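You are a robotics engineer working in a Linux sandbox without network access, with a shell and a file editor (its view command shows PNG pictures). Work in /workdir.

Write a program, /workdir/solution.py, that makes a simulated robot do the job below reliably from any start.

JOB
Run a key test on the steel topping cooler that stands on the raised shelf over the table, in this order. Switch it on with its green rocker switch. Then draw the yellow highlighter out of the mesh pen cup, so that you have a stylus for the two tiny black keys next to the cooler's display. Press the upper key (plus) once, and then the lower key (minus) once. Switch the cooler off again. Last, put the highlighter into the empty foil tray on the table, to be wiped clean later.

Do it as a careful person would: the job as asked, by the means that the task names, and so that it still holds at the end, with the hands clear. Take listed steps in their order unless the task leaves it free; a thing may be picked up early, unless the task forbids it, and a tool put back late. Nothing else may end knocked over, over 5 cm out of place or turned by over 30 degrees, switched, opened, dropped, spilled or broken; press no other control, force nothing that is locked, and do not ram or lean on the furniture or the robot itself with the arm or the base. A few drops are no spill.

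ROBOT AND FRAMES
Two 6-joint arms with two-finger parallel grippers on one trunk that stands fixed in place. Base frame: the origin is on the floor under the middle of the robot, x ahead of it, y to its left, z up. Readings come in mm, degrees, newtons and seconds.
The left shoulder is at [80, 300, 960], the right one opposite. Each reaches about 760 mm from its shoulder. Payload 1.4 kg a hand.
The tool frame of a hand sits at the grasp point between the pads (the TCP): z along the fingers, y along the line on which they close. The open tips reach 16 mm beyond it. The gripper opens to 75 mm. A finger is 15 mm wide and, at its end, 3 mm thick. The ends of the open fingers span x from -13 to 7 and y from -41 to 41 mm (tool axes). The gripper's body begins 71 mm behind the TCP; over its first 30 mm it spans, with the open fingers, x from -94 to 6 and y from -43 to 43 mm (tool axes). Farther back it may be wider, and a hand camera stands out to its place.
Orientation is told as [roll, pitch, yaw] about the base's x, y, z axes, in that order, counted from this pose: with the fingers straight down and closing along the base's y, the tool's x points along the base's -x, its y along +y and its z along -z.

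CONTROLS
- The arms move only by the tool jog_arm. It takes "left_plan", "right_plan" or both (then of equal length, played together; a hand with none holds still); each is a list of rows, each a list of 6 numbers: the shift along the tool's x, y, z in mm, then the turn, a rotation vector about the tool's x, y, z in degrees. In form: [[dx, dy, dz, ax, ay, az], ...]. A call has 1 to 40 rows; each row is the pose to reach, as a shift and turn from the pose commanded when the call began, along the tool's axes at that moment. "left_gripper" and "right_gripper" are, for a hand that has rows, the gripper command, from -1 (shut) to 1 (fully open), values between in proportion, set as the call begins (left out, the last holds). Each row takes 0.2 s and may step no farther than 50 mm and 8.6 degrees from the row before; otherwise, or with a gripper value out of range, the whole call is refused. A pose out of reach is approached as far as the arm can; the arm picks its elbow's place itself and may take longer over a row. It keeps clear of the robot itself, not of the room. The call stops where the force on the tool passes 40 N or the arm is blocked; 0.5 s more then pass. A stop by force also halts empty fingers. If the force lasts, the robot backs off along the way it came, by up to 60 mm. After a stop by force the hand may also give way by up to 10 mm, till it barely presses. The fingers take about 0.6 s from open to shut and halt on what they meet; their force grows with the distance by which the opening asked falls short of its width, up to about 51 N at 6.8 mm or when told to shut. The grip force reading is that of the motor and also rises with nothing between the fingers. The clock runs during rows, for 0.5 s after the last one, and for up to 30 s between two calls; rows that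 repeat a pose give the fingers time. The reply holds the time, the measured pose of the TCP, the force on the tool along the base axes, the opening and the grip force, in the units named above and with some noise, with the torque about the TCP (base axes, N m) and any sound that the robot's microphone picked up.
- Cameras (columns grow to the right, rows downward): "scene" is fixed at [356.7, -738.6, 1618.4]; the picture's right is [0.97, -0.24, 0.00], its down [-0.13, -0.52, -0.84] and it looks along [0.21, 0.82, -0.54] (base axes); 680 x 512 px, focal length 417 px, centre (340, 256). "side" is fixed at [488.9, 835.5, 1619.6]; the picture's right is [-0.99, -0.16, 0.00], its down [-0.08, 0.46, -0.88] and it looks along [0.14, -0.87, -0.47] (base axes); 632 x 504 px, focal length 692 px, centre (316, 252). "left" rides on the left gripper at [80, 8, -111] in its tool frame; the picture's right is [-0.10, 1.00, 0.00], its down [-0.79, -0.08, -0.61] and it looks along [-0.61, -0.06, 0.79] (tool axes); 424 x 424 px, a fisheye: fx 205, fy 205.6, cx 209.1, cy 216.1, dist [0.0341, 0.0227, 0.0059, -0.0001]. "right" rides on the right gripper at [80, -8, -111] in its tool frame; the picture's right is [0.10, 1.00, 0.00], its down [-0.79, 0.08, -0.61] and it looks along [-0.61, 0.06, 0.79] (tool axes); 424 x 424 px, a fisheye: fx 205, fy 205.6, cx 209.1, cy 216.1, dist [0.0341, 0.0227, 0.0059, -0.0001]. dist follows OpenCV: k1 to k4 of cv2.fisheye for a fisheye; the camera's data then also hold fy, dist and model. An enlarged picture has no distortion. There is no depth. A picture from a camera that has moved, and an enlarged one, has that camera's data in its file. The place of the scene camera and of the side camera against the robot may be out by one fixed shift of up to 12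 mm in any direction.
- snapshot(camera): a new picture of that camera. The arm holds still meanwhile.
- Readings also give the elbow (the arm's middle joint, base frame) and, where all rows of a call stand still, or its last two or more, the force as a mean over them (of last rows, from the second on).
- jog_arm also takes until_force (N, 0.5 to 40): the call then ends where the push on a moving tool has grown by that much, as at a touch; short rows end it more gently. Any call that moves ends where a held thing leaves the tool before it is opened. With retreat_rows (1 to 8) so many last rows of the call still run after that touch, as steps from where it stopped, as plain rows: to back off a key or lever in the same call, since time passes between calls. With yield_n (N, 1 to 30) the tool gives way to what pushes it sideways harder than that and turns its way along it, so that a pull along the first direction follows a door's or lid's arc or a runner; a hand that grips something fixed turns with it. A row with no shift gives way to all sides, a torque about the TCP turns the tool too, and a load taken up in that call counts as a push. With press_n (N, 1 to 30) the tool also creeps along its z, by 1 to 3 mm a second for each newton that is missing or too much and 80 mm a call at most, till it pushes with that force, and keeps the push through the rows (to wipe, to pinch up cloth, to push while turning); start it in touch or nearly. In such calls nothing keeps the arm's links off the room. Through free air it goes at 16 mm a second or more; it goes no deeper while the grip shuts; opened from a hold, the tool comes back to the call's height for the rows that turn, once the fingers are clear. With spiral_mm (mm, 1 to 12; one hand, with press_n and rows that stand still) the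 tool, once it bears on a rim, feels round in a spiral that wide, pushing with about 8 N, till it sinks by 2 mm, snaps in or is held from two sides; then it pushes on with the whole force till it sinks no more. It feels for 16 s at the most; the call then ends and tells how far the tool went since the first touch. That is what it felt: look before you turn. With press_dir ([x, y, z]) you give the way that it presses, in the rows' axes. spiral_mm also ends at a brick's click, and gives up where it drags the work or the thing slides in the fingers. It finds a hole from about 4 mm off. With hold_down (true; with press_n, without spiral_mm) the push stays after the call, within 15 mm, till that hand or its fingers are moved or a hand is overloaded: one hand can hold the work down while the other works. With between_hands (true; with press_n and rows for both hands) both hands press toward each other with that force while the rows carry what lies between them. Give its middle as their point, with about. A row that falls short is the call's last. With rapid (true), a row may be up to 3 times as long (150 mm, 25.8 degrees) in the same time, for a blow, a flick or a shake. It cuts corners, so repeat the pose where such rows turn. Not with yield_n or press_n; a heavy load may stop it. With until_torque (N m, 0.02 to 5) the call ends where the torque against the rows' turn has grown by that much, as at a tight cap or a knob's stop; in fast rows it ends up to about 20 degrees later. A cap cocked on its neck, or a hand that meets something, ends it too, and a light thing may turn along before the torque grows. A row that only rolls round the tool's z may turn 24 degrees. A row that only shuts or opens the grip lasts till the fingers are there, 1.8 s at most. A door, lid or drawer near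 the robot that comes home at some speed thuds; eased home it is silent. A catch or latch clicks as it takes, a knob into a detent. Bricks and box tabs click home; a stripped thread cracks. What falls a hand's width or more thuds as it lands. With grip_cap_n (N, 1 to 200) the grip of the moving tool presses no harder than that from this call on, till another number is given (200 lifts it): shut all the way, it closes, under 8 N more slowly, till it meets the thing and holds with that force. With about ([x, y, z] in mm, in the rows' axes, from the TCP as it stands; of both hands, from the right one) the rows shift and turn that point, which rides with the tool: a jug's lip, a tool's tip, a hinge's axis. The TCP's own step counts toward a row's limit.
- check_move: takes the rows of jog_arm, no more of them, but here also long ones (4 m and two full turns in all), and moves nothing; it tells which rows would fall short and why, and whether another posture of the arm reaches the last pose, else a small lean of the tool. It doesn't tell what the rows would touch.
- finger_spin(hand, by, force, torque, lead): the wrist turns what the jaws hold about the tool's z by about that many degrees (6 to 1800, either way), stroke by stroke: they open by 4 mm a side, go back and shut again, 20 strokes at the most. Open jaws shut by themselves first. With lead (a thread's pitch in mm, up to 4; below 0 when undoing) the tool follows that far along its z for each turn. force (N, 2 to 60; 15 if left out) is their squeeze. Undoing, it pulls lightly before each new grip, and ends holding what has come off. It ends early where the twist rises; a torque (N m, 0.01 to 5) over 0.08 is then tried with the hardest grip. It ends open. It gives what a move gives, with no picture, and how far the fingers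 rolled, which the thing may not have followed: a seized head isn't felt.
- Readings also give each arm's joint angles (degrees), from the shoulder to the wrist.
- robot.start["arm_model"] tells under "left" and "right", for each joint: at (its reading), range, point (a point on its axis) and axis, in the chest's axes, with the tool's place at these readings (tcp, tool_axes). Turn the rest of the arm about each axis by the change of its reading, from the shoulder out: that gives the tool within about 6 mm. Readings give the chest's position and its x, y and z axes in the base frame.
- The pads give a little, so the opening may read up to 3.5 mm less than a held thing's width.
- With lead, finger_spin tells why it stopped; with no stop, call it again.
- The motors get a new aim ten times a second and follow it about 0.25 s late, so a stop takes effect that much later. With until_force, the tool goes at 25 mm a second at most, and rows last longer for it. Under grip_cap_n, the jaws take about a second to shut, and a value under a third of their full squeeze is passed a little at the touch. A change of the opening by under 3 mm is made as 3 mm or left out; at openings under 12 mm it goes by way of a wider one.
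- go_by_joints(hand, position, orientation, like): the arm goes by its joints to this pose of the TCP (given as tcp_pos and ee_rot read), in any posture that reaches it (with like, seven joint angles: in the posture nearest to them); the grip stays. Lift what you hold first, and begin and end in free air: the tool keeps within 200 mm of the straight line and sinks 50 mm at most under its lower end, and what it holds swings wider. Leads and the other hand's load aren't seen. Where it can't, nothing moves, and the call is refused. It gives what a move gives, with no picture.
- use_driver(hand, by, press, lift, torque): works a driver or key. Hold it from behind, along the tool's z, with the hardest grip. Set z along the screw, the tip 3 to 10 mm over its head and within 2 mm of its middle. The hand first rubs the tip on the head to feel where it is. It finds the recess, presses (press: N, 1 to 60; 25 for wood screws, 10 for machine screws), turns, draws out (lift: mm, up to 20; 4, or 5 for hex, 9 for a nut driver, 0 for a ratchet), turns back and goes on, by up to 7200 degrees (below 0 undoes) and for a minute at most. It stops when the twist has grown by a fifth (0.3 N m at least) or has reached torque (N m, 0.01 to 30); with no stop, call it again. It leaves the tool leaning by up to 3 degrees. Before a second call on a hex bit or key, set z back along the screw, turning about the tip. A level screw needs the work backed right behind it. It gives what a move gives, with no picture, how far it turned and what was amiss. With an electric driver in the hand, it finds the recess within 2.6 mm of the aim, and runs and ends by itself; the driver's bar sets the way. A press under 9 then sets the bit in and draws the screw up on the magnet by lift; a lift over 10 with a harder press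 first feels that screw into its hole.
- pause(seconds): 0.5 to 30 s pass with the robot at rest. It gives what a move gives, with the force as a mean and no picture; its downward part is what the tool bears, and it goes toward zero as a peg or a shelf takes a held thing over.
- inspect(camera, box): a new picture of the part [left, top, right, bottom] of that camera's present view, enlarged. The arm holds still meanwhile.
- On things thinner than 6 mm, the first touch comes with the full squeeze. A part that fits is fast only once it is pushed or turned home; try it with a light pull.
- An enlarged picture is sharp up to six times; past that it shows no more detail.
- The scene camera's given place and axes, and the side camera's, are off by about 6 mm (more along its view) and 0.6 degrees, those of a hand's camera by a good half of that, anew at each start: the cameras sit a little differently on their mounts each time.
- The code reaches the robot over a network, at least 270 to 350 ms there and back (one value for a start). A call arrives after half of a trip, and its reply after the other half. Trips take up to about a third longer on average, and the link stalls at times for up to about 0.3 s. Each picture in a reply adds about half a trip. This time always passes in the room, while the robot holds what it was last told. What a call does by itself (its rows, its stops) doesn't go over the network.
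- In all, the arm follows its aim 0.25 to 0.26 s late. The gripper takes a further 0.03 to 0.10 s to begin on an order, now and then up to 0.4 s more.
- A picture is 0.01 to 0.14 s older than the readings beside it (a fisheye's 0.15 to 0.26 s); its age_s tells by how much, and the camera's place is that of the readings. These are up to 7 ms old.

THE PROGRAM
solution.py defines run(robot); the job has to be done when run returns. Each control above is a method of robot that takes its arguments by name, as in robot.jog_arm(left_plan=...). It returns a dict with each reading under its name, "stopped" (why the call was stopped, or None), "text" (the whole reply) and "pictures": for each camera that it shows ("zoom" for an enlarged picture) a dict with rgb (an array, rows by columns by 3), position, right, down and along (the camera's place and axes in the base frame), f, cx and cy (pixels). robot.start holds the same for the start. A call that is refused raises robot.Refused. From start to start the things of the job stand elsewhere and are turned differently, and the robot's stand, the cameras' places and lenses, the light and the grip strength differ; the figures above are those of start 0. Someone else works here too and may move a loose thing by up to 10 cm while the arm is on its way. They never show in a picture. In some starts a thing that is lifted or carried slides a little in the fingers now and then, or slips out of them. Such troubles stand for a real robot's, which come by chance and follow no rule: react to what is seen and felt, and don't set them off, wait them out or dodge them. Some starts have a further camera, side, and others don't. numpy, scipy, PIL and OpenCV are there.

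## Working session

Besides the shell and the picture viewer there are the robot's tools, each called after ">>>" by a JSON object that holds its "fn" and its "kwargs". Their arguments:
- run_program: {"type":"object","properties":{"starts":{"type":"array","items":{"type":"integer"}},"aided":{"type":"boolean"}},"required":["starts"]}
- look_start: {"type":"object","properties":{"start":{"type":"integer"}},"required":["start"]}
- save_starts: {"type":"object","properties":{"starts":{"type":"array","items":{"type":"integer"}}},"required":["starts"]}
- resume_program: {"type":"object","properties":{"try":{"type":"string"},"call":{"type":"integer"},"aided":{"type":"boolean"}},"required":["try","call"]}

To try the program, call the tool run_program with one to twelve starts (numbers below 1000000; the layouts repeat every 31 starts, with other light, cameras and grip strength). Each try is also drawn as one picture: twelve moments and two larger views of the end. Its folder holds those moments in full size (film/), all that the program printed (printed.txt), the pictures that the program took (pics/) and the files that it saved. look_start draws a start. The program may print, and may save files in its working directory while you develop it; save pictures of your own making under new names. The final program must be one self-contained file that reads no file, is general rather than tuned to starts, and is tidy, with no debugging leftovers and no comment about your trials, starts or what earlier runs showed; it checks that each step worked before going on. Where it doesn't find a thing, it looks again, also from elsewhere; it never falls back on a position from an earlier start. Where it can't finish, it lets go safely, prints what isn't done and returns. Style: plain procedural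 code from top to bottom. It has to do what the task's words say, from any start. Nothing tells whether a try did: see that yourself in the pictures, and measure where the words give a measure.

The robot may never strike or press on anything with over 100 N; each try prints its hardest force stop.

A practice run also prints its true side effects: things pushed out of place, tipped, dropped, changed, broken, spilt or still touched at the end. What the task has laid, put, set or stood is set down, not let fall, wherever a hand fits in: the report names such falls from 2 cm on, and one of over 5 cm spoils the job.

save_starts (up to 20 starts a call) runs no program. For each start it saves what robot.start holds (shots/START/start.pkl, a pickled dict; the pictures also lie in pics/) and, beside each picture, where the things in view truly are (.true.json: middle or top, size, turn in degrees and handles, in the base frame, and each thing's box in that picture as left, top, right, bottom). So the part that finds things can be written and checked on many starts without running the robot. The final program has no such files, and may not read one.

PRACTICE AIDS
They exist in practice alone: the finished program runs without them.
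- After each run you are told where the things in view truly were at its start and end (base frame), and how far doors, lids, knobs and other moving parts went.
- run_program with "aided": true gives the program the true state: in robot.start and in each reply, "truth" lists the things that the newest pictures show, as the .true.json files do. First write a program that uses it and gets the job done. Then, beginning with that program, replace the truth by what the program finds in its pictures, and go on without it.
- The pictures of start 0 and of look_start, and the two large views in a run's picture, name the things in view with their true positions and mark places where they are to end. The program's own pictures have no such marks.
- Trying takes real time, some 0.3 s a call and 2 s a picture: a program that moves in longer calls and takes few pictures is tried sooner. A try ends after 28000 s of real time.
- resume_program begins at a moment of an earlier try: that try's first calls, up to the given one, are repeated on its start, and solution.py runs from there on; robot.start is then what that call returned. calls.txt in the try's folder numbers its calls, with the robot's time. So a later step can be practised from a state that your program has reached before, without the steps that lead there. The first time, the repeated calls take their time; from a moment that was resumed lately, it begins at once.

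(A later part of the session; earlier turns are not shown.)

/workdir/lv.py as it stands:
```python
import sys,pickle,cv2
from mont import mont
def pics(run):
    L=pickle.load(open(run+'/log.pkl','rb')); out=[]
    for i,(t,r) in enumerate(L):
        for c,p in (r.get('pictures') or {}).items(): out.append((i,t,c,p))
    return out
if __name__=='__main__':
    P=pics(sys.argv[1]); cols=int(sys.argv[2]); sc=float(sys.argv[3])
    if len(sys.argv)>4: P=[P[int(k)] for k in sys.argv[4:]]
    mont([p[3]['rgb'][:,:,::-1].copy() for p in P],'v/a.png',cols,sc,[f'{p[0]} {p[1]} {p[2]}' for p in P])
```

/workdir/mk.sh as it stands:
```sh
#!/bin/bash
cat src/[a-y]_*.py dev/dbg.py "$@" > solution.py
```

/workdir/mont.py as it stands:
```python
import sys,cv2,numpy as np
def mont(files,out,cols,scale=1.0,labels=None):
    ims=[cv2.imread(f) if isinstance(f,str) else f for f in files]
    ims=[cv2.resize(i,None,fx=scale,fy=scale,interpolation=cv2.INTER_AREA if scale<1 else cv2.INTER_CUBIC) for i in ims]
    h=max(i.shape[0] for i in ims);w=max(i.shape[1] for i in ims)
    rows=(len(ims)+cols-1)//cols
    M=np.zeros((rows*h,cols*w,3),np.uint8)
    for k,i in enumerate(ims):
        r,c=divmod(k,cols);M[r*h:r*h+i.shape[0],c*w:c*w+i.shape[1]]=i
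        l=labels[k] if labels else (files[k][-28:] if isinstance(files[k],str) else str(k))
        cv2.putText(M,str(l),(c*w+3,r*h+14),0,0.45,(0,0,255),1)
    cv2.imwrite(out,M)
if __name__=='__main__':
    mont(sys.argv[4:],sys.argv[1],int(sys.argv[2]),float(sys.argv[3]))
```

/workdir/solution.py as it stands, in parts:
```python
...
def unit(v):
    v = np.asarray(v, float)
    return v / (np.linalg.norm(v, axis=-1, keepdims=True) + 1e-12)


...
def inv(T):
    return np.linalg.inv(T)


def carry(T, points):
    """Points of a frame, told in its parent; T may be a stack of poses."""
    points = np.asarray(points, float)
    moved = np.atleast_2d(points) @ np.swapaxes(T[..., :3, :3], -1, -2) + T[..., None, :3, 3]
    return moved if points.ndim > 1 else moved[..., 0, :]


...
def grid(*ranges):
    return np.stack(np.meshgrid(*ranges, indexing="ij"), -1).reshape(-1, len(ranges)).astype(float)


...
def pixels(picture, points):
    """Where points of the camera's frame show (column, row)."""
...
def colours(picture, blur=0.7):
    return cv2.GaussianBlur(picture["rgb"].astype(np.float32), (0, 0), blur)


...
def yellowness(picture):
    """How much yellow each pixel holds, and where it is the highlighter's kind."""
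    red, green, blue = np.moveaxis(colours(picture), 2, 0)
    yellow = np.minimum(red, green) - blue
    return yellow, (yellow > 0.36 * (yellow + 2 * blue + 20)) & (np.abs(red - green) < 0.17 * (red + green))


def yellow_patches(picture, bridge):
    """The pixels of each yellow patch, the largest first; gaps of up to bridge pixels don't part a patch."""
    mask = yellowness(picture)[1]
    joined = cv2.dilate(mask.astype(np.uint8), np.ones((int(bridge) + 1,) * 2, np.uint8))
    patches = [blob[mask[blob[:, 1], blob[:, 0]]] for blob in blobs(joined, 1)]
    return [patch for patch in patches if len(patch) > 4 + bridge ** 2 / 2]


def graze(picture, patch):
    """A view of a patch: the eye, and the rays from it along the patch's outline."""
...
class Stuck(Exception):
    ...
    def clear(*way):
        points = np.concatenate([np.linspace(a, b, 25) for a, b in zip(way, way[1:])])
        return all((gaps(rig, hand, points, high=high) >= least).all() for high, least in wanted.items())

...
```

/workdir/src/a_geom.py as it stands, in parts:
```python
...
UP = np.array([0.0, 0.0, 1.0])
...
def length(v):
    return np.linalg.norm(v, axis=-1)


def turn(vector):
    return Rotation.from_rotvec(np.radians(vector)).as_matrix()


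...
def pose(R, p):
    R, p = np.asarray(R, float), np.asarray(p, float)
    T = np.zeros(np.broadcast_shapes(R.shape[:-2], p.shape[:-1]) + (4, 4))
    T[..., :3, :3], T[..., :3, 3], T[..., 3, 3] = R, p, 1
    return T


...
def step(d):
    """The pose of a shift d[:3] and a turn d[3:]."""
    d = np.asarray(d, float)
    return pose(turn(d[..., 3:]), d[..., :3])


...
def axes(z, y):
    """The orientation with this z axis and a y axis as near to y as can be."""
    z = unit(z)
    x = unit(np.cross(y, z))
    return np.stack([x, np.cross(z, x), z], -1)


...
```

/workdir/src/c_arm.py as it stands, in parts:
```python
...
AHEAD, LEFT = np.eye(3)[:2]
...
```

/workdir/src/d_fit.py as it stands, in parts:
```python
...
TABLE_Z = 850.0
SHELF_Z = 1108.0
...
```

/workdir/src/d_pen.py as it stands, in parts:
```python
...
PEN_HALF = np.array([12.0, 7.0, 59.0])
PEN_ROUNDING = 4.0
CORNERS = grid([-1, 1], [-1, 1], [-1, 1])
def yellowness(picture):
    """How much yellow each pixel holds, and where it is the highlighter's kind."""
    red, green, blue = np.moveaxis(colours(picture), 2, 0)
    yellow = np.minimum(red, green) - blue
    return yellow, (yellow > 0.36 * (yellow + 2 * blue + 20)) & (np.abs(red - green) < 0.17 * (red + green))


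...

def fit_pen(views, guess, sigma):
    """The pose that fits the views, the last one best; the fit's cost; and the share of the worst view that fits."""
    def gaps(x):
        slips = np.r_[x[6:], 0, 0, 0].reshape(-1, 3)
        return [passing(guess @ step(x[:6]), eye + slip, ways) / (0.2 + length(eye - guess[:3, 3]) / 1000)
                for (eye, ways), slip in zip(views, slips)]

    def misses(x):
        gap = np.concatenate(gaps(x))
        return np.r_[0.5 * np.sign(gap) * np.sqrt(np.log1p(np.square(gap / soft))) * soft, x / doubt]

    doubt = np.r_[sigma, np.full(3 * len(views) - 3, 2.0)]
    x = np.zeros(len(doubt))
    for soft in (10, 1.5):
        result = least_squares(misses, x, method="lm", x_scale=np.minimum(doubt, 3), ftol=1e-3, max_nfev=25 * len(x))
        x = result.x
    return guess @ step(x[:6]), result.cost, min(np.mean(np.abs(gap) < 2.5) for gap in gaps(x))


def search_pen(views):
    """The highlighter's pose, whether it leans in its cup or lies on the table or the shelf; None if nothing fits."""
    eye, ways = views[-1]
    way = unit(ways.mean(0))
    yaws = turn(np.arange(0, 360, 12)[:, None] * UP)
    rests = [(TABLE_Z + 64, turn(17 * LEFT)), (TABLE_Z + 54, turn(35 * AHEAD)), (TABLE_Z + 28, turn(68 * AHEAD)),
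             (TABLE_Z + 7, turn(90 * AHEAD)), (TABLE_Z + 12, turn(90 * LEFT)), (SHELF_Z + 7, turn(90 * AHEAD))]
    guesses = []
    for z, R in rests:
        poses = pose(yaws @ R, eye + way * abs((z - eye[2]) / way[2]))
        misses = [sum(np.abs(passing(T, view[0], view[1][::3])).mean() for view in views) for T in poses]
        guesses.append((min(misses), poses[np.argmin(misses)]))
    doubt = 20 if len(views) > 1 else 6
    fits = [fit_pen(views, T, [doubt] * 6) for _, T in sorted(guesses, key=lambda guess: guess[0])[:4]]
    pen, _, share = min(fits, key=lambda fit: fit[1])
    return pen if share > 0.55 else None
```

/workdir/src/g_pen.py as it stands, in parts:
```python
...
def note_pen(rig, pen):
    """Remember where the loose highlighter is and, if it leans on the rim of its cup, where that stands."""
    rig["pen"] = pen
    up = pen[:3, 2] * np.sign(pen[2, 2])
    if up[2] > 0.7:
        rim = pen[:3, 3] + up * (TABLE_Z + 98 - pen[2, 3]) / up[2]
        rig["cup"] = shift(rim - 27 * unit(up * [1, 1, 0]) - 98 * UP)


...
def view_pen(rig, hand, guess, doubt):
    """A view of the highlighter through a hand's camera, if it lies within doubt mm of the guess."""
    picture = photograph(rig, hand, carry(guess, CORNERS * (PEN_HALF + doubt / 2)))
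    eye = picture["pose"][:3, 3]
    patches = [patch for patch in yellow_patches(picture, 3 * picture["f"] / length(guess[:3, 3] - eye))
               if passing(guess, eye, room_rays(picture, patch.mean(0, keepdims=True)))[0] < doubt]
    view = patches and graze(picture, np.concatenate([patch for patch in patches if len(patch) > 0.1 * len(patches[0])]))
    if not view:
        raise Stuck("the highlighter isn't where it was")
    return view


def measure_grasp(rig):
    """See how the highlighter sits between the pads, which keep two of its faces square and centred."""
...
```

```bash
cd /workdir && cut -c1-190 runs/008_start5/trace.txt | tail -75; cat > pv.py <<'E'
# pv.py RUN cols scale idx... : pictures with the yellow outline drawn
import sys,lv
from solution import *
from mont import mont
P=lv.pics(sys.argv[1]); ims=[];lab=[]
for k in sys.argv[4:]:
    i,t,c,p=P[int(k)]; im=p['rgb'][:,:,::-1].copy(); m=yellowness(p)[1].astype(np.uint8)
    cv2.drawContours(im,cv2.findContours(m,cv2.RETR_LIST,cv2.CHAIN_APPROX_NONE)[0],-1,(255,0,0),1)
    ps=yellow_patches(p,12)
    v=ps and graze(p,np.concatenate([x for x in ps if len(x)>.1*len(ps[0])]))
    if v:
        for uv in pixels(p,v[1]@p['pose'][:3,:3]): cv2.circle(im,tuple(np.round(uv*8).astype(int)),10,(0,0,255),-1,cv2.LINE_AA,3)
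    ims.append(im);lab.append(f'{i} {t} {c}')
mont(ims,'v/a.png',int(sys.argv[2]),float(sys.argv[3]),lab)
E
python3 pv.py runs/008_start5 4 1 -4 -3 -2 -1
```

```text
  [4s] left glide<raise_hands q [ 0.  0. 88. 66. 90. -0.] miss [-1.4  1.3  1.7] spring [  2 -47 -28   3   0  -4]
  [7s] left travel<raise_hands q [ -0. -35. 118.  17.  90.   0.] miss [-1.4 -0.1  0.3] spring [  0 -23  38 -57   9 -10]
  [11s] right glide<raise_hands q [ 0.  0. 88. 66. 90. -0.] miss [-0.8 -0.2  1.3] spring [  3 -35 -55  42   5  16]
  [14s] right travel<raise_hands q [  0. -35. 118.  17.  90.   0.] miss [-0.8  0.9  0.4] spring [ -8 -38  62 -73  33  29]
  [15s] left travel<find_panel q [ -0. -35. 118.  17.  90.   0.] miss [ 0.9  0.1 -0.9] spring [ 23  51 -48 -31  11 -20]
  pic 0 left find_panel
  pic 1 left sight_panel<find_panel
  pic 2 left sight_panel<find_panel
  [22s] right travel<learn_arm q [37. 19. 53. 38. 90. -0.] miss [-1.5  0.9 -1.4] spring [  -3  103 -137   84    0    5]
  pic 3 right sight_panel<learn_arm
  pic 4 right sight_panel<learn_arm
  [27s] right travel<learn_arm q [ 49.  24.  91. -19. 122. -57.] miss [-0.2  0.6 -4.3] spring [ 10  78  16 -61  49 -44]
  pic 5 right sight_panel<learn_arm
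  pic 6 right sight_panel<learn_arm
  [32s] right travel<learn_arm q [ 43.  23.  84. -27.  96. -91.] miss [0.7 0.8 1.9] spring [-18 -75 -52 -36  -7 -25]
  pic 7 right sight_panel<learn_arm
  pic 8 right sight_panel<learn_arm
  [40s] right travel<learn_arm q [ 25.  25.  80. -21.  58.  73.] miss [ 0.8  0.6 -2. ] spring [-20  61 -66  50 -11  -2]
  pic 9 right sight_panel<learn_arm
  pic 10 right sight_panel<learn_arm
  [44s] right travel<learn_arm q [ 37.  23.  85. -30.  90.   0.] miss [ 0.7 -0.2 -1.9] spring [ 11 -70  42 -90  23 -29]
  pic 11 right sight_panel<learn_arm
  pic 12 right sight_panel<learn_arm
  [50s] right travel<withdraw q [  0. -35. 118.  17.  90.   0.] miss [-1.9 -0.5  2. ] spring [-24  -5   6  89  -4  13]
  [52s] left travel<learn_arm q [ 6.  2. 73. 35. 90. -0.] miss [0.8 1.6 0.1] spring [  41   92 -130  126   11   26]
  pic 13 left sight_panel<learn_arm
  pic 14 left sight_panel<learn_arm
  [58s] left travel<learn_arm q [ -8.  10. 109. -23.  56.  57.] miss [ 0.8 -0.6 -2.7] spring [-22  51  50 -66 -24  23]
  pic 15 left sight_panel<learn_arm
  pic 16 left sight_panel<learn_arm
  [63s] left travel<learn_arm q [ -0.   8. 103. -31.  83.  91.] miss [ 1.  -1.5  1.6] spring [ 23 -67 -50 -40  27  21]
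  pic 17 left sight_panel<learn_arm
  [70s] left travel<learn_arm q [ 21.  10. 100. -26. 124. -73.] miss [ 0.3 -1.2 -0.7] spring [ 16  54 -53  44  23  -4]
  pic 18 left sight_panel<learn_arm
  [75s] left travel<learn_arm q [  6.   8. 104. -34.  90.   0.] miss [ 0.  -0.6 -2.9] spring [-26 -62  14 -29 -19  46]
  pic 19 left sight_panel<learn_arm
  fingers left 0 -> 0.0
  [81s] left travel<press q [-2. 27. 61.  1. 91. 90.] miss [-1.7  1.   1.5] spring [ -18  106 -120   92   -1   30]
  pic 20 left sight_panel<look<press
  [84s] left glide<press q [-2. 32. 54.  4. 91. 90.] miss [-0.4 -0.3  0.3] spring [ -29   99 -106   75  -42   25]
  pic 21 left sight_panel<look<press
  [86s] left glide<press q [-2. 36. 48.  6. 91. 90.] miss [-0.4 -0.1  1.6] spring [-35 100 -82  58 -66  19]
  pic 22 left sight_panel<look<press
  [93s] left glide<press q [-2. 34. 51.  5. 90. 90.] miss [ 1.1 -1.3 -2.3] spring [  9 -81  29 -40  11  -3]
  [95s] left glide<press q [-2. 36. 48.  6. 90. 90.] miss [ 0.9  2.  -1. ] spring [-20  81 -79  62 -13 -16]
  [101s] left glide<press q [-2. 34. 51.  5. 90. 90.] miss [ 0.1  0.9 -1. ] spring [ -3 -73  20 -44  25  26]
  [103s] left glide<press q [-2. 36. 48.  6. 90. 90.] miss [-0.2 -0.6 -0.2] spring [  12   95 -101   73   31   20]
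!!! [106s] left ['heard: click'] None command<press
  [110s] left glide<press q [-2. 34. 51.  5. 90. 90.] miss [ 0.1 -0.8 -0.3] spring [  6 -77  26 -47 -39 -29]
  [112s] left glide<press q [-2. 26. 64.  0. 91. 90.] miss [-0.2  0.5  0.9] spring [ 13 -77  51 -76  34 -39]
  [116s] left travel<withdraw q [ -0. -35. 118.  17.  90.   0.] miss [-3.7 -1.1  1.4] spring [ 36  21  -9  73  38 -47]
  pic 23 scene find_pen<pick_up
  pic 24 scene find_pen<pick_up
    fit_pen 1 [ 0.1 -0.8 -2.5  1.6  0.7 -0.4] 2.2 1.00 [557.2   1.6 911.6] tilt 18
    fit_pen 1 [ 0.4 -1.2 -0.5  0.9 -1.7 -6.2] 11.7 0.86 [559.7 -11.8 902.9] tilt 36
    fit_pen 1 [-0.2  0.1 -0.4 -8.9 -3.7  1.3] 3.3 1.00 [573.3 -65.8 857.1] tilt 81
    fit_pen 1 [ 0.4 -1.6  0.7 13.1  7.9  1.7] 6.1 1.00 [567.4 -42.8 876.8] tilt 81
  fingers left 75 -> 74.9
  [123s] left travel<aim_camera<pick_up q [ 22.  34.  56.  50.  61. -30.] miss [ 0.2  0.4 -1.1] spring [  21  114 -151  117  -39  -53]
  pic 25 left view_pen<pick_up
  [126s] left travel<aim_camera<pick_up q [ 41.  36.  52.  52. 120.  31.] miss [-0.3 -0.1 -0.5] spring [ 17  78 -86  58  21  40]
  pic 26 left view_pen<pick_up
    fit_pen 2 [34.3 17.  46.   0.4  7.5 42.9] 121.4 0.21 [484.9  37.3 998.4] tilt 88
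    fit_pen 2 [ 58.3 -45.1  57.6   7.3   1.1 -25.6] 85.4 0.61 [541.1 -24.1 952.1] tilt 18
    fit_pen 2 [-58.1 -85.3 177.6  12.3  71.9  -7.6] 162.1 0.32 [ 480.    37.5 1000.6] tilt 84
    fit_pen 2 [-66.4  17.3 155.8 -29.  -51.4 -98.2] 120.1 0.65 [542.4 -24.3 952.4] tilt 18
  [130s] left travel<pick_up q [ 47.  24.  79.  28. 127.  27.] miss [ 1.5 -2.2 -3.2] spring [  15 -109   91  -95   23  -58]
  fingers left 32.0 -> 31.7
  [133s] left glide<close_on_pen<pick_up q [ 47.  24.  79.  28. 127.  27.] miss [-1.4  1.8 -4.6] spring [-19 -64 -21  82 -15  25]
  pic 27 left view_pen<close_on_pen<pick_up
    fit_pen 3 [ -0.6  -0.4 -36.2   0.    0.8   2. ] 74.7 0.66 [552.8 -23.8 917.8] tilt 19
```

View /workdir/v/a.png

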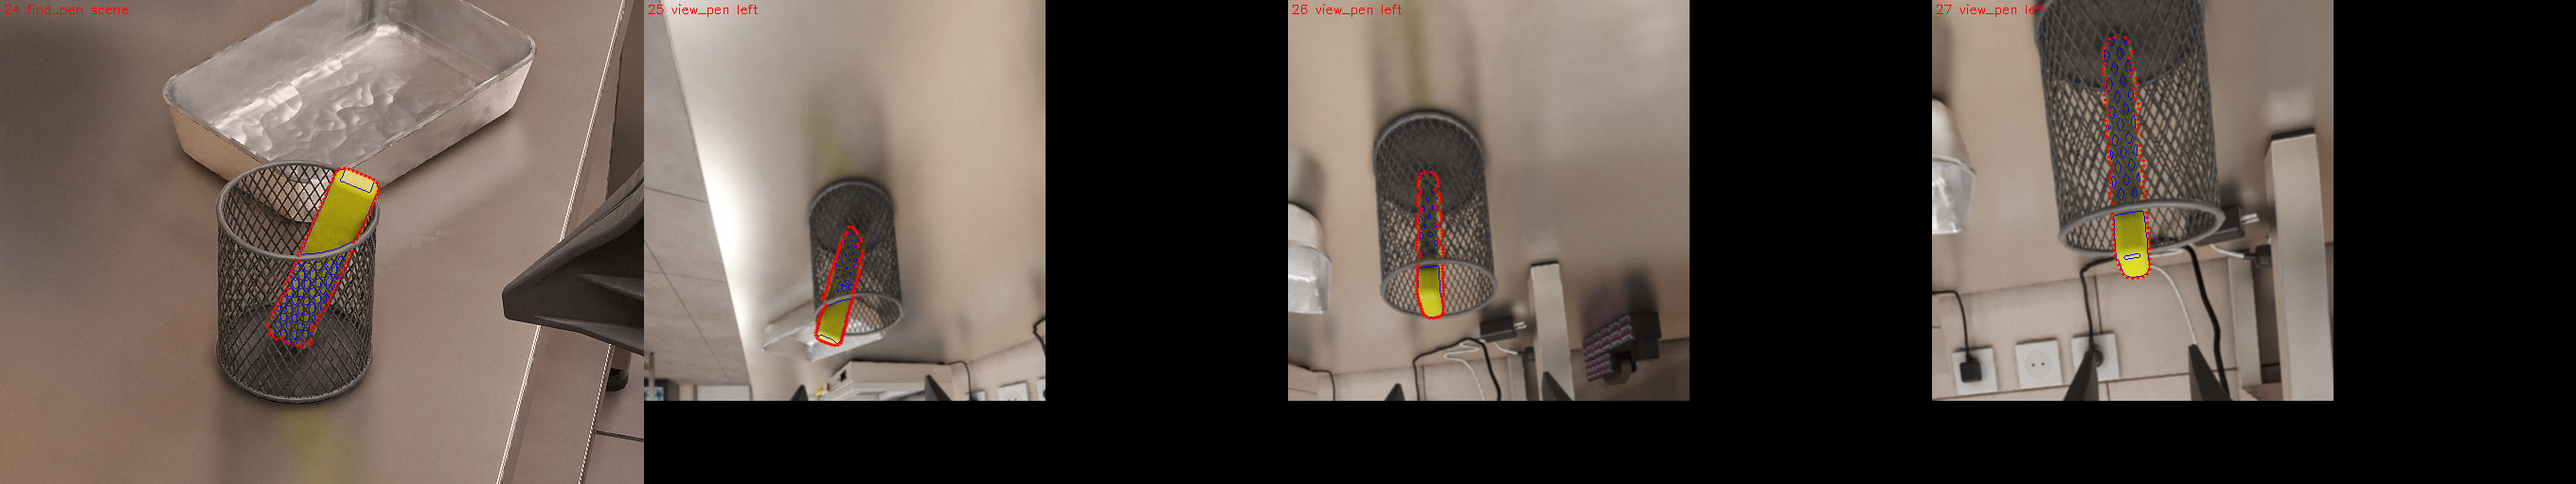

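```bash
cd /workdir && cat > t12.py <<'E'
from solution import *
import lv, dev.data as D
from mont import mont
def m(p):
    r,g,b=np.moveaxis(colours(p,1.2),2,0); y=np.minimum(2*g-r-b,r-b); v=y/(g+b+20)
    o=np.zeros(v.shape+(3,),np.uint8)
    for t,c in ((.06,(90,0,0)),(.11,(255,80,0)),(.16,(0,200,0)),(.22,(0,255,255)),(.35,(0,0,255))): o[v>t]=c
    return o
ims=[]
P=lv.pics('runs/008_start5'); ps=[P[k][3] for k in (24,25,26,27)]
P=lv.pics('runs/007_start4'); ps+=[P[k][3] for k in (19,29,35)]
for s in (1,2,3,30):
    ps+=[p for i,t,c,p in lv.pics(f'runs/004_start{s}') if t=='pen']
for p in ps:
    for im in (p['rgb'][:,:,::-1],m(p)): ims.append(cv2.resize(im,(320,320)))
mont(ims,'v/a.png',6,1)
E
python3 t12.py
```

```text
(no output)
```

View /workdir/v/a.png

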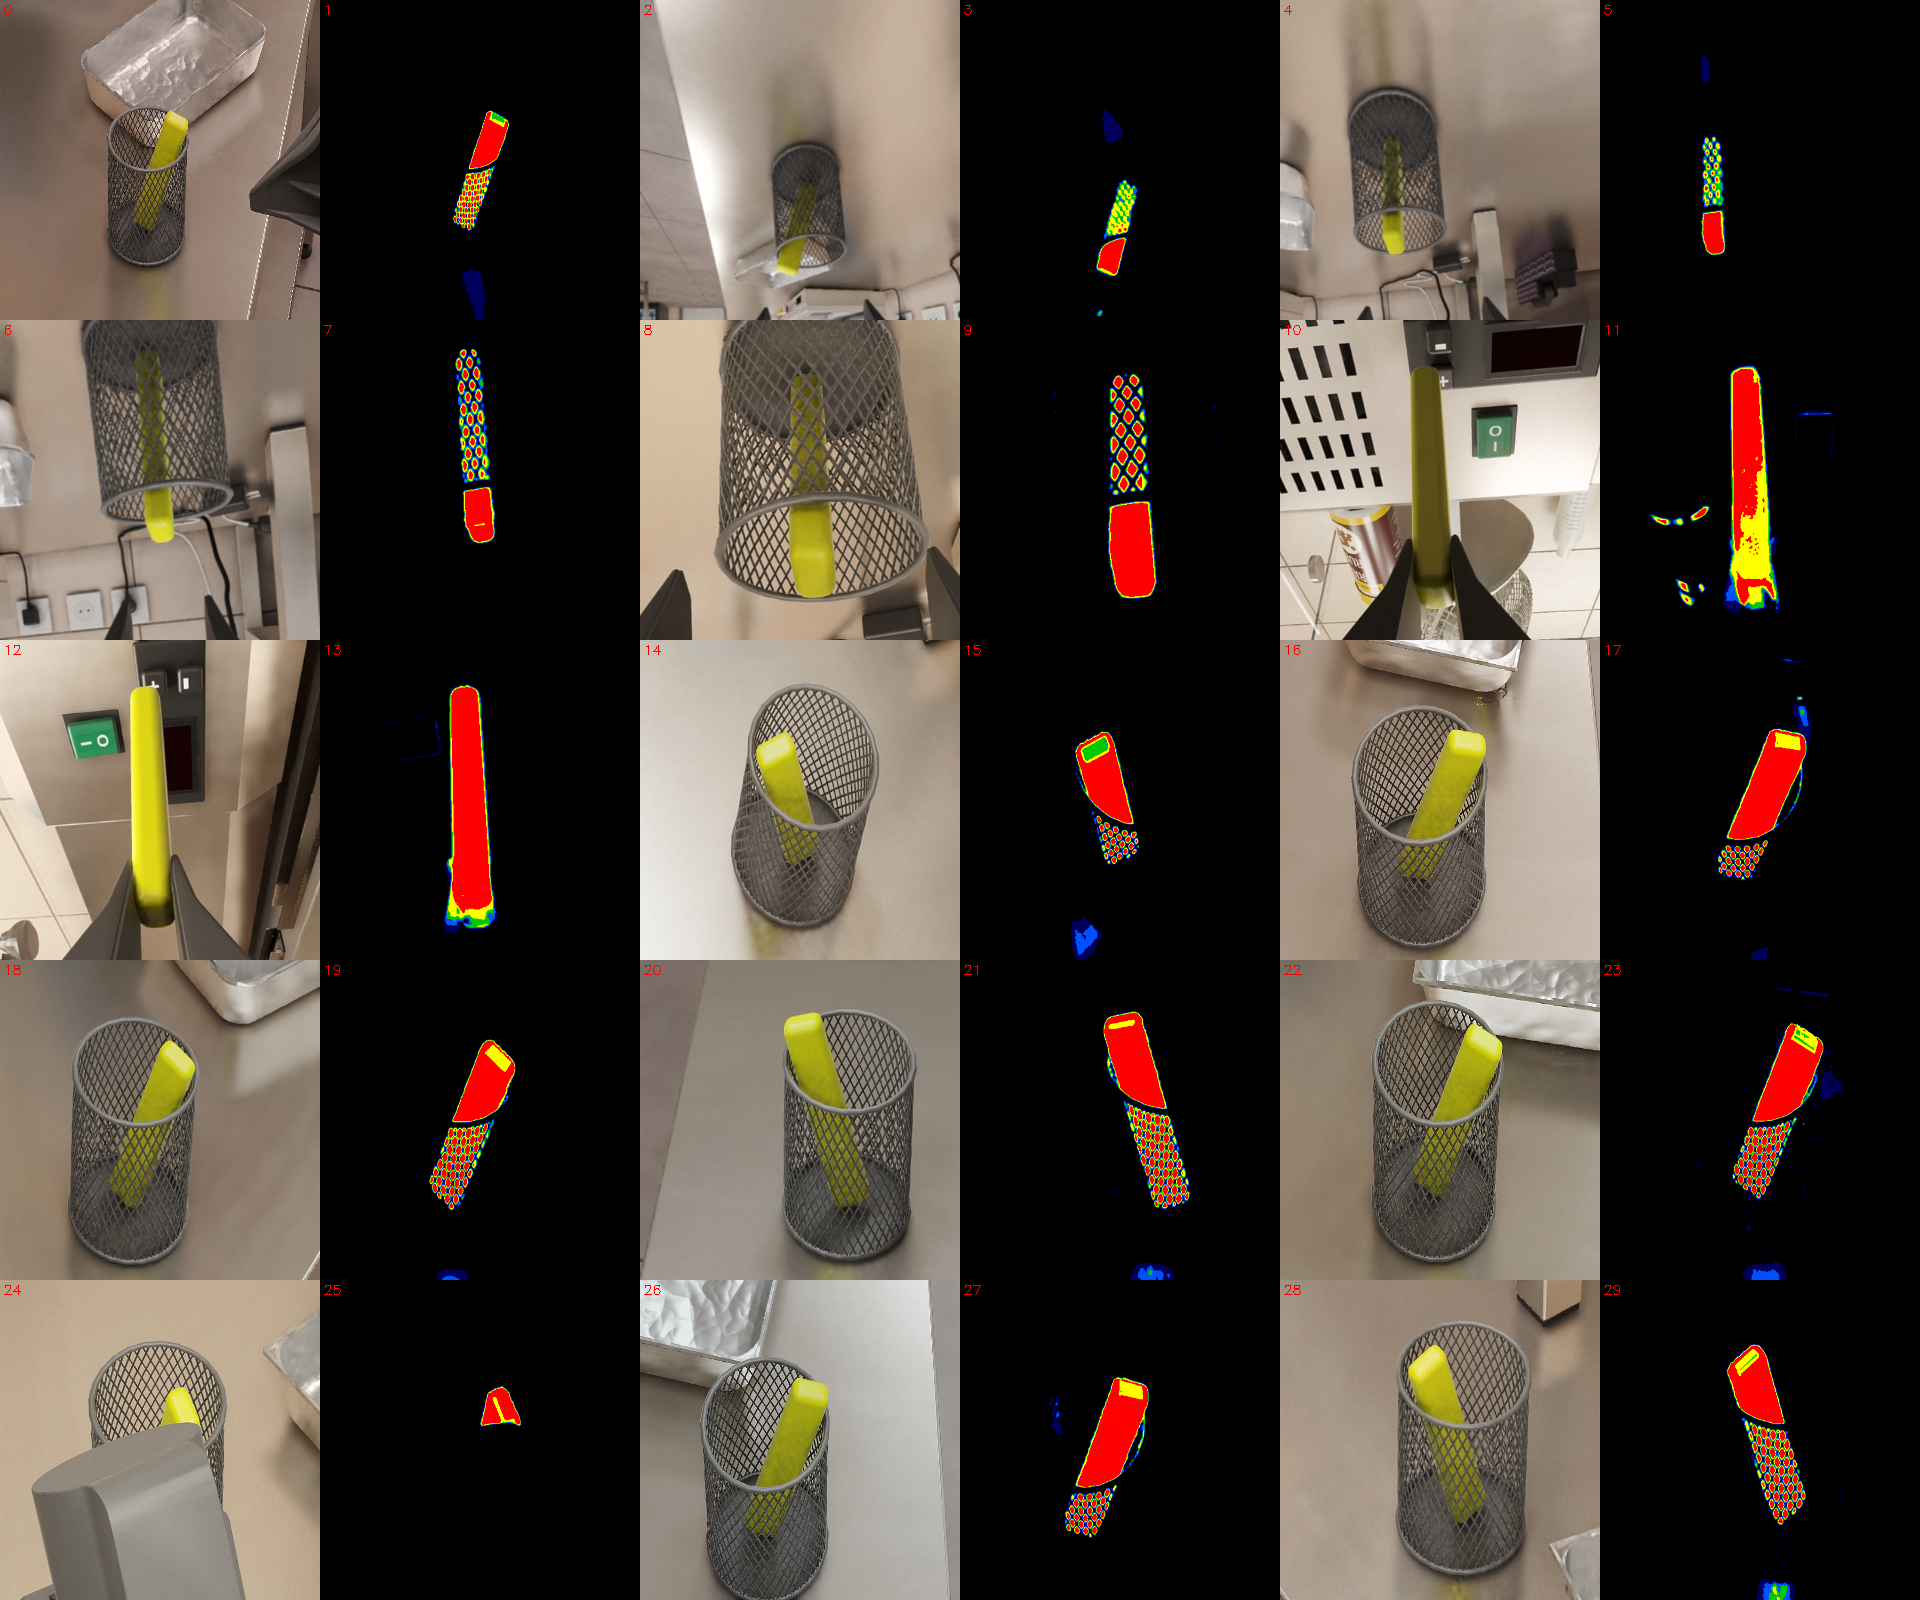

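```bash
cd /workdir && python3 - <<'E'
s=open('src/d_pen.py').read()
s=s.replace('''    red, green, blue = np.moveaxis(colours(picture), 2, 0)
    yellow = np.minimum(red, green) - blue
    return yellow, (yellow > 0.36 * (yellow + 2 * blue + 20)) & (np.abs(red - green) < 0.17 * (red + green))
''','''    red, green, blue = np.moveaxis(colours(picture, 0.9), 2, 0)
    yellow = np.minimum(2 * green - red - blue, red - blue)
    return yellow, yellow > 0.2 * (green + blue + 40)
''')
s=s.replace("doubt = 20 if len(views) > 1 else 6","doubt = 10 if len(views) > 1 else 5")
open('src/d_pen.py','w').write(s)
s=open('src/g_pen.py').read()
s=s.replace('yellow_patches(picture, 3 * picture','yellow_patches(picture, 7 * picture').replace('rim - 27 *','rim - 24 *')
open('src/g_pen.py','w').write(s)
E
./mk.sh dev/e6.py; cat > t13.py <<'E'
import solution as S
from solution import *
SKIN=((CORNERS*(PEN_HALF-4))[:,None]+4*unit(grid(*[np.linspace(-1,1,6)]*3))).reshape(-1,3)
for run,idx in (('runs/007_start5',[20,25,28,31]),('runs/007_start4',[24,29,32,35])):
    L=pickle.load(open(run+'/log.pkl','rb'))
    for i in idx:
        p=list(L[i][1]['pictures'].values())[0]; rig=dict(L[i][1]['rig'],reading=L[i][1]['reading'])
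        S.photograph=lambda *a,**k:p
        measure_grasp(rig); print(i,TRACE[-1],TRACE[-2][-40:-25])
        vp=S.view_pen
        S.view_pen=lambda rig,h,g,d:graze(p,pixels(p,carry(inv(p['pose'])@g,SKIN)))
        measure_grasp(rig); print('  ',TRACE[-1],TRACE[-2][-40:-25]); S.view_pen=vp
L=pickle.load(open('runs/008_start5/log.pkl','rb')); vs=[]
for i in (25,26,27):
    p=list(L[i][1]['pictures'].values())[0]; S.photograph=lambda *a,**k:p; vs.append(view_pen(None,'left',L[25][1]['rig']['pen'],70))
TRACE.clear(); search_pen(vs[:2]); search_pen(vs); print('\n'.join(TRACE))
E
python3 t13.py
```

```text
20     grasp [20.4  0.4 45. ] slant 24.0 ends [44.4  1.  99. ] [-3.5 -0.2 -8.9] w 13.0 5.0 0.97 [ 507.
       grasp [19.8  0.3 45.6] slant 24.7 ends [44.5  1.  99.2] [-4.8 -0.3 -8. ] w 13.0 4.6 0.99 [ 508.
25     grasp [22.6  0.2 41.5] slant 22.0 ends [44.7  0.7 96.2] [  0.6  -0.3 -13.3] w 13.0 13.9 0.89 [ 652
       grasp [20.8  0.3 43.8] slant 23.9 ends [44.7  0.6 97.7] [ -3.1  -0.1 -10.2] w 13.0  7.2 0.96 [ 653
28     grasp [21.   0.1 43. ] slant 23.7 ends [44.7  0.5 97. ] [ -2.7  -0.4 -11. ] w 13.0  4.0 0.97 [ 651
       grasp [19.4  0.1 45.4] slant 25.4 ends [44.8  0.4 98.7] [-5.9 -0.2 -7.9] w 13.0  3.5 0.99 [ 653
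31     grasp [21.4 -0.1 43.6] slant 23.4 ends [44.9  0.4 97.8] [ -2.1  -0.5 -10.5] w 13.0  4.9 0.98 [ 652
       grasp [18.7 -0.1 46.7] slant 26.5 ends [45.   0.3 99.5] [-7.6 -0.5 -6.1] w 13.0  4.4 0.97 [ 654
24     grasp [ 7.3 -0.7 57.4] slant 17.9 ends [ 25.4  -1.4 113.5] [-10.9   0.    1.2] w 13.2 3.4 0.97 [ 432.
       grasp [ 6.4 -0.7 59. ] slant 18.7 ends [ 25.3  -1.3 114.8] [-12.6  -0.2   3.1] w 13.2 6.8 1.00 [ 434.
29     grasp [14.9 -0.  53.3] slant 22.1 ends [ 37.1  -0.4 108. ] [-7.3  0.3 -1.3] w 13.0  6.4 0.96 [ 355
       grasp [14.1 -0.1 53.7] slant 23.1 ends [ 37.2  -0.4 108. ] [-9.   0.2 -0.6] w 13.0  3.9 0.98 [ 355
32     grasp [14.1 -0.3 53.7] slant 22.9 ends [ 37.   -0.4 108. ] [-8.9 -0.1 -0.7] w 13.0  7.8 0.98 [ 349
       grasp [12.6 -0.4 56.1] slant 24.5 ends [ 37.1  -0.6 109.7] [-11.9  -0.1   2.4] w 13.0  3.9 1.00 [ 350
35     grasp [12.7 -0.7 55.7] slant 24.4 ends [ 37.   -0.7 109.4] [-11.7  -0.8   2. ] w 13.0 13.4 0.99 [ 344
       grasp [11.5 -0.6 57.7] slant 25.8 ends [ 37.2  -0.6 110.8] [-14.2  -0.5   4.6] w 13.0  7.6 1.00 [ 344
    fit_pen 2 [13.5 -2.3  6.7  0.7  1.5 -6. ] 49.6 0.70 [551.8 -24.2 916.5] tilt 18
    fit_pen 2 [ -6.7 -14.9  23.4 -12.  -15.3 -92. ] 85.4 0.83 [555.1 -24.3 914.6] tilt 18
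    fit_pen 2 [40.8 24.1 25.9 10.6 -9.5  2.1] 232.1 0.10 [ 460.2   33.6 1005.5] tilt 101
    fit_pen 2 [  0.7  20.   50.6  29.9 -16.1  52.6] 226.3 0.05 [580.  -29.7 915.5] tilt 101
    fit_pen 3 [ 6.  -0.5  1.4 -0.8 -2.4  4.6] 156.9 0.19 [567.4 -24.5 913.6] tilt 15
    fit_pen 3 [  1.1  15.5   5.8  21.1 -18.5  74.7] 267.9 0.04 [572.2 -25.8 927.5] tilt 116
    fit_pen 3 [ -1.5  41.3 -13.5 -41.6 -39.  -75.1] 101.3 0.83 [555.7 -23.8 916.7] tilt 18
    fit_pen 3 [ 17.4  73.1 -79.1 -65.6 -67.5 -75. ] 175.9 0.83 [557.1 -23.9 916.1] tilt 17
```

```bash
cd /workdir && python3 - <<'E'
s=open('src/d_pen.py').read()
s=s[:s.index('def fit_pen')]+'''def overhang(pen, eye, ways):
    """By how many mm the highlighter stands out beyond a view's outline, in directions all round."""
    frame = axes(ways.mean(0), ways[0])
    around = turn(np.arange(0, 360, 12)[:, None] * UP)[:, :2, 0].T
    seen, corners = ways @ frame, (carry(pen, CORNERS * (PEN_HALF - PEN_ROUNDING)) - eye) @ frame
    return (corners[..., :2] @ around + PEN_ROUNDING - corners[..., 2:] * (seen[:, :2] @ around / seen[:, 2:]).max(0)).max(-2)


def fit_pen(views, guess, sigma):
    """The pose that fits the views, the last one best; the fit's cost; and the share of the worst view that fits."""
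    def gaps(x, measure):
        slips = np.r_[x[6:], 0, 0, 0].reshape(-1, 3)
        return [measure(guess @ step(x[:6]), eye + slip, ways) / (0.2 + length(eye - guess[:3, 3]) / 1000)
                for (eye, ways), slip in zip(views, slips)]

    def misses(x, measure, soft, weight):
        gap = np.concatenate(gaps(x, measure))
        return np.r_[weight * soft * np.sign(gap) * np.sqrt(np.log1p(np.square(gap / soft))), x / doubt]

    doubt = np.r_[sigma, np.full(3 * len(views) - 3, 2.0)]
    x = np.zeros(len(doubt))
    for stage in ((overhang, 10, 0.2), (passing, 5, 0.5), (passing, 1.5, 0.5)):
        result = least_squares(misses, x, x_scale=np.minimum(doubt, 3), ftol=1e-3, max_nfev=25, args=stage)
        x = result.x
    return guess @ step(x[:6]), result.cost, min(np.mean(np.abs(gap) < 2.5) for gap in gaps(x, passing))


def search_pen(views):
    """The highlighter's pose, whether it leans in its cup or lies on the table or the shelf; None if nothing fits."""
    yaws = turn(np.arange(0, 360, 10)[:, None] * UP)
    rests = [(TABLE_Z + 64, turn(17 * LEFT)), (TABLE_Z + 54, turn(35 * AHEAD)), (TABLE_Z + 28, turn(68 * AHEAD)),
             (TABLE_Z + 7, turn(90 * AHEAD)), (TABLE_Z + 12, turn(90 * LEFT)), (SHELF_Z + 7, turn(90 * AHEAD))]
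    guesses = []
    for z, R in rests:
        middle = np.mean([eye + ways.mean(0) * abs((z - eye[2]) / ways[:, 2].mean()) for eye, ways in views], 0)
        poses = pose(yaws[:, None] @ R, middle + grid(np.arange(-18, 19, 6), np.arange(-18, 19, 6), [0])).reshape(-1, 4, 4)
        misses = sum(np.abs(overhang(poses, *view)).mean(1) for view in views)
        guesses.append((misses.min(), poses[misses.argmin()]))
    doubt = 10 if len(views) > 1 else 5
    fits = [fit_pen(views, T, [doubt] * 6) for _, T in sorted(guesses, key=lambda guess: guess[0])[:3]]
    pen, _, share = min(fits, key=lambda fit: fit[1])
    return pen if share > 0.55 else None

'''
open('src/d_pen.py','w').write(s)
E
./mk.sh dev/e6.py; python3 t13.py | grep -v '^   .*grasp'
```

```text
20     grasp [20.4  0.4 45.1] slant 23.9 ends [44.4  1.  99. ] [-3.5 -0.2 -8.9] w 13.0 5.0 0.97 [ 507.
25     grasp [22.6  0.2 41.5] slant 22.0 ends [44.7  0.7 96.2] [  0.5  -0.3 -13.2] w 13.0 13.9 0.89 [ 652
28     grasp [21.   0.1 43. ] slant 23.7 ends [44.7  0.5 97. ] [ -2.7  -0.4 -11. ] w 13.0  4.0 0.97 [ 651
31     grasp [21.6 -0.  43.6] slant 23.2 ends [44.8  0.4 97.8] [ -1.7  -0.5 -10.6] w 13.0  4.9 0.98 [ 652
24     grasp [ 7.3 -0.7 57.3] slant 17.8 ends [ 25.4  -1.4 113.5] [-10.8   0.    1.1] w 13.2 3.4 0.95 [ 432.
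29     grasp [14.9 -0.  53.3] slant 22.1 ends [ 37.1  -0.4 108. ] [-7.3  0.3 -1.3] w 13.0  6.4 0.96 [ 355
32     grasp [14.1 -0.3 53.7] slant 22.9 ends [ 37.   -0.4 108. ] [-8.9 -0.1 -0.7] w 13.0  7.8 0.98 [ 349
35     grasp [12.7 -0.7 55.7] slant 24.4 ends [ 37.   -0.7 109.4] [-11.7  -0.8   1.9] w 13.0 13.4 0.99 [ 344
    fit_pen 2 [ 2.6 -3.1  3.2 -2.7  0.9 -9.1] 46.8 0.68 [552.1 -24.9 916.3] tilt 18
    fit_pen 2 [ -1.5   5.2  16.2 -15.9  -4.6 -16.3] 109.7 0.21 [548.6 -22.9 920.2] tilt 19
    fit_pen 2 [  6.1 -20.9   5.2   3.8  14.3  22. ] 216.5 0.07 [515.2  24.5 959.9] tilt 91
    fit_pen 3 [-0.3 -1.   4.1  0.5  1.7 -8. ] 64.3 0.69 [552.2 -24.3 918. ] tilt 19
    fit_pen 3 [ -2.4  -1.4  21.8 -15.3 -10.  -24. ] 187.3 0.21 [548.3 -23.3 921.1] tilt 19
    fit_pen 3 [ -8.2 -22.6  34.  -20.9 -14.9 -81.5] 298.8 0.03 [552.1 -24.6 935.3] tilt 67
```

>>> {"fn": "run_program", "kwargs": {"starts": [5], "aided": true}}

```text
start 5: the program ran to its end; ended at 290 s after 184 calls; force stops 0; side effects: highlighter is still touched; picture: runs/009_start5/film.png
truly, at the start (base frame, mm): topping cooler power switch middle [750.0, 269.0, 1250.0], turned to -7.0 degrees (shut -7.0, open 7.0); highlighter middle [557.0, -28.0, 914.0], turned 2.0 degrees; topping cooler warmer key middle [748.0, 239.0, 1210.0], slid to -0.0 (shut 0.0, open 2.0); topping cooler colder key middle [748.0, 239.0, 1191.0], slid to -0.0 (shut 0.0, open 2.0); foil tray middle [592.0, -231.0, 871.0], turned 60.0 degrees; mesh pen cup middle [570.0, -25.0, 899.0], turned 2.0 degrees; pan divider bar middle [728.0, 299.0, 1115.0], turned 2.0 degrees
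truly, at the end (base frame, mm): topping cooler power switch middle [750.0, 269.0, 1250.0], turned to -7.0 degrees (shut -7.0, open 7.0); highlighter middle [580.0, 1.0, 1077.0], turned -32.0 degrees; topping cooler warmer key middle [748.0, 239.0, 1210.0], slid to -0.0 (shut 0.0, open 2.0); topping cooler colder key middle [748.0, 239.0, 1191.0], slid to -0.0 (shut 0.0, open 2.0); foil tray middle [592.0, -231.0, 871.0], turned 60.0 degrees; mesh pen cup middle [569.0, -26.0, 899.0], turned 2.0 degrees; pan divider bar middle [728.0, 299.0, 1115.0], turned 2.0 degrees; topping cooler cord middle [946.0, -46.0, 934.0]; spice shaker middle [827.0, 152.0, 1415.0], turned -50.0 degrees
truly, parts that move: topping cooler power switch turns from -7 (shut) to 7 (open) degrees: -7 at the start, -7 to 7 on the way, -7 at the end; topping cooler warmer key slides from 0 (shut) to 2 (open) mm: -0 at the start, -0 to 1.8 on the way, -0 at the end; topping cooler colder key slides from 0 (shut) to 2 (open) mm: -0 at the start, -0 to 0.6 on the way, -0 at the end; desk fan speed dial turns from 0 (shut) to 180 (open) degrees: 0 at the start, 0 to 0 on the way, 0 at the end; tape roll turns from 0 (shut) to 360 (open) degrees: -0 at the start, -0 to -0 on the way, -0 at the end
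r switch', -6.4), ('warmer key', -0.0), ('colder key', -0.0)] kin [ 1.2 -0.7  1.5]
back 
3 5  [('power switch', -6.0), ('warmer key', -0.0), ('colder key', -0.0)] kin [1.9 1.4 0.6]
back 
3 10 heard: click [('power switch', 7.0), ('warmer key', -0.0), ('colder key', -0.0)] kin [ 4.4  2.6 -0.9]
back heard: click
[ -4.  -29.5 -37.3] (array([ -1.7,  14.7,  89.2, -13.6,  50.1, -89.9]), np.float64(28.090563649722682)) [57.  0. -0.]
36 seen [-33.9   3.8  -5.1] kin [-35.    3.6  -3.3] tip [72.8  0.6 82.5]
18 seen [-18.    6.   -2.2] kin [-18.6   1.9  -1.7] tip [72.7  0.7 82.1]
7 seen [-6.3  1.  -3.8] kin [-7.3 -2.9 -3.3] tip [73.1  0.6 82. ]
0 0  [('power switch', 7.0), ('warmer key', -0.0), ('colder key', -0.0)] kin [ 0.  -2.2  1. ]
on seen [ 0.5 -2.1  1.1] kin [-0.4 -6.3  1.5] tip [73.3  0.5 82.4]
back 
3 0  [('power switch', 7.0), ('warmer key', 0.1), ('colder key', -0.0)] kin [3.7 0.5 1. ]
on seen [ 2.7 -2.4  0.9] kin [ 2.6 -3.5  1.4] tip [73.   0.3 82. ]
back 
3 4 heard: click [('power switch', 7.0), ('warmer key', 1.3), ('colder key', -0.0)] kin [ 5.   2.6 -2.4]
on seen [ 4.  -1.7 -1.8] kin [ 3.9 -1.6 -1.8] tip [72.9  0.6 82.1]
back heard: click
3 8 heard: click [('power switch', 7.0), ('warmer key', 1.8), ('colder key', -0.0)] kin [ 5.9  3.7 -0.3]
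on seen [ 4.4 -1.5  0.8] kin [ 4.8 -0.3  0.2] tip [73.   0.5 81.9]
back heard: click
[ -4.  -29.5 -60.3] (array([  1.1,  14.2,  95.8, -20.4,  56.3, -89.9]), np.float64(28.134688442853843)) [57. -0. -0.]
36 seen [-33.8   5.1   0.2] kin [-35.6   2.4   0.7] tip [73.   0.7 82.3]
18 seen [-17.7  -0.4  -1.9] kin [-19.5  -3.1  -1.2] tip [72.8  0.7 82.4]
7 seen [-7.9 -3.   0.7] kin [-9.4 -3.2  1.2] tip [72.7  0.8 82. ]
3 4  [('power switch', 7.0), ('warmer key', -0.0), ('colder key', 0.6)] kin [ 4.5 -0.2 -1.1]
on seen [ 4.4 -1.  -0.9] kin [ 3.9  0.3 -0.8] tip [73.8  0.6 82.3]
back 
[-4.6  0.  -8.5] (array([ -5.7,  14.9,  88. , -21. ,  45.6, -78.5]), np.float64(39.52993606291041)) [57.  0. -0.]
36 seen [-35.6  -2.5   0.5] kin [-35.2  -3.1   0.9] tip [72.9  0.5 83.3]
18 seen [-17.3  -1.3   0.1] kin [-17.7  -1.1   0.4] tip [72.9  0.5 82.8]
7 seen [-7.5  2.5  0.9] kin [-7.4  1.8  0.9] tip [72.9  0.6 83.2]
3 0  [('power switch', 7.0), ('warmer key', -0.0), ('colder key', -0.0)] kin [ 2.5 -0.1 -1.6]
back 
3 5  [('power switch', 6.0), ('warmer key', -0.0), ('colder key', -0.0)] kin [ 5.2  4.3 -0.8]
back 
3 10 heard: click [('power switch', -7.0), ('warmer key', -0.0), ('colder key', -0.0)] kin [ 7.8 10.4 -6.2]
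back heard: click
```

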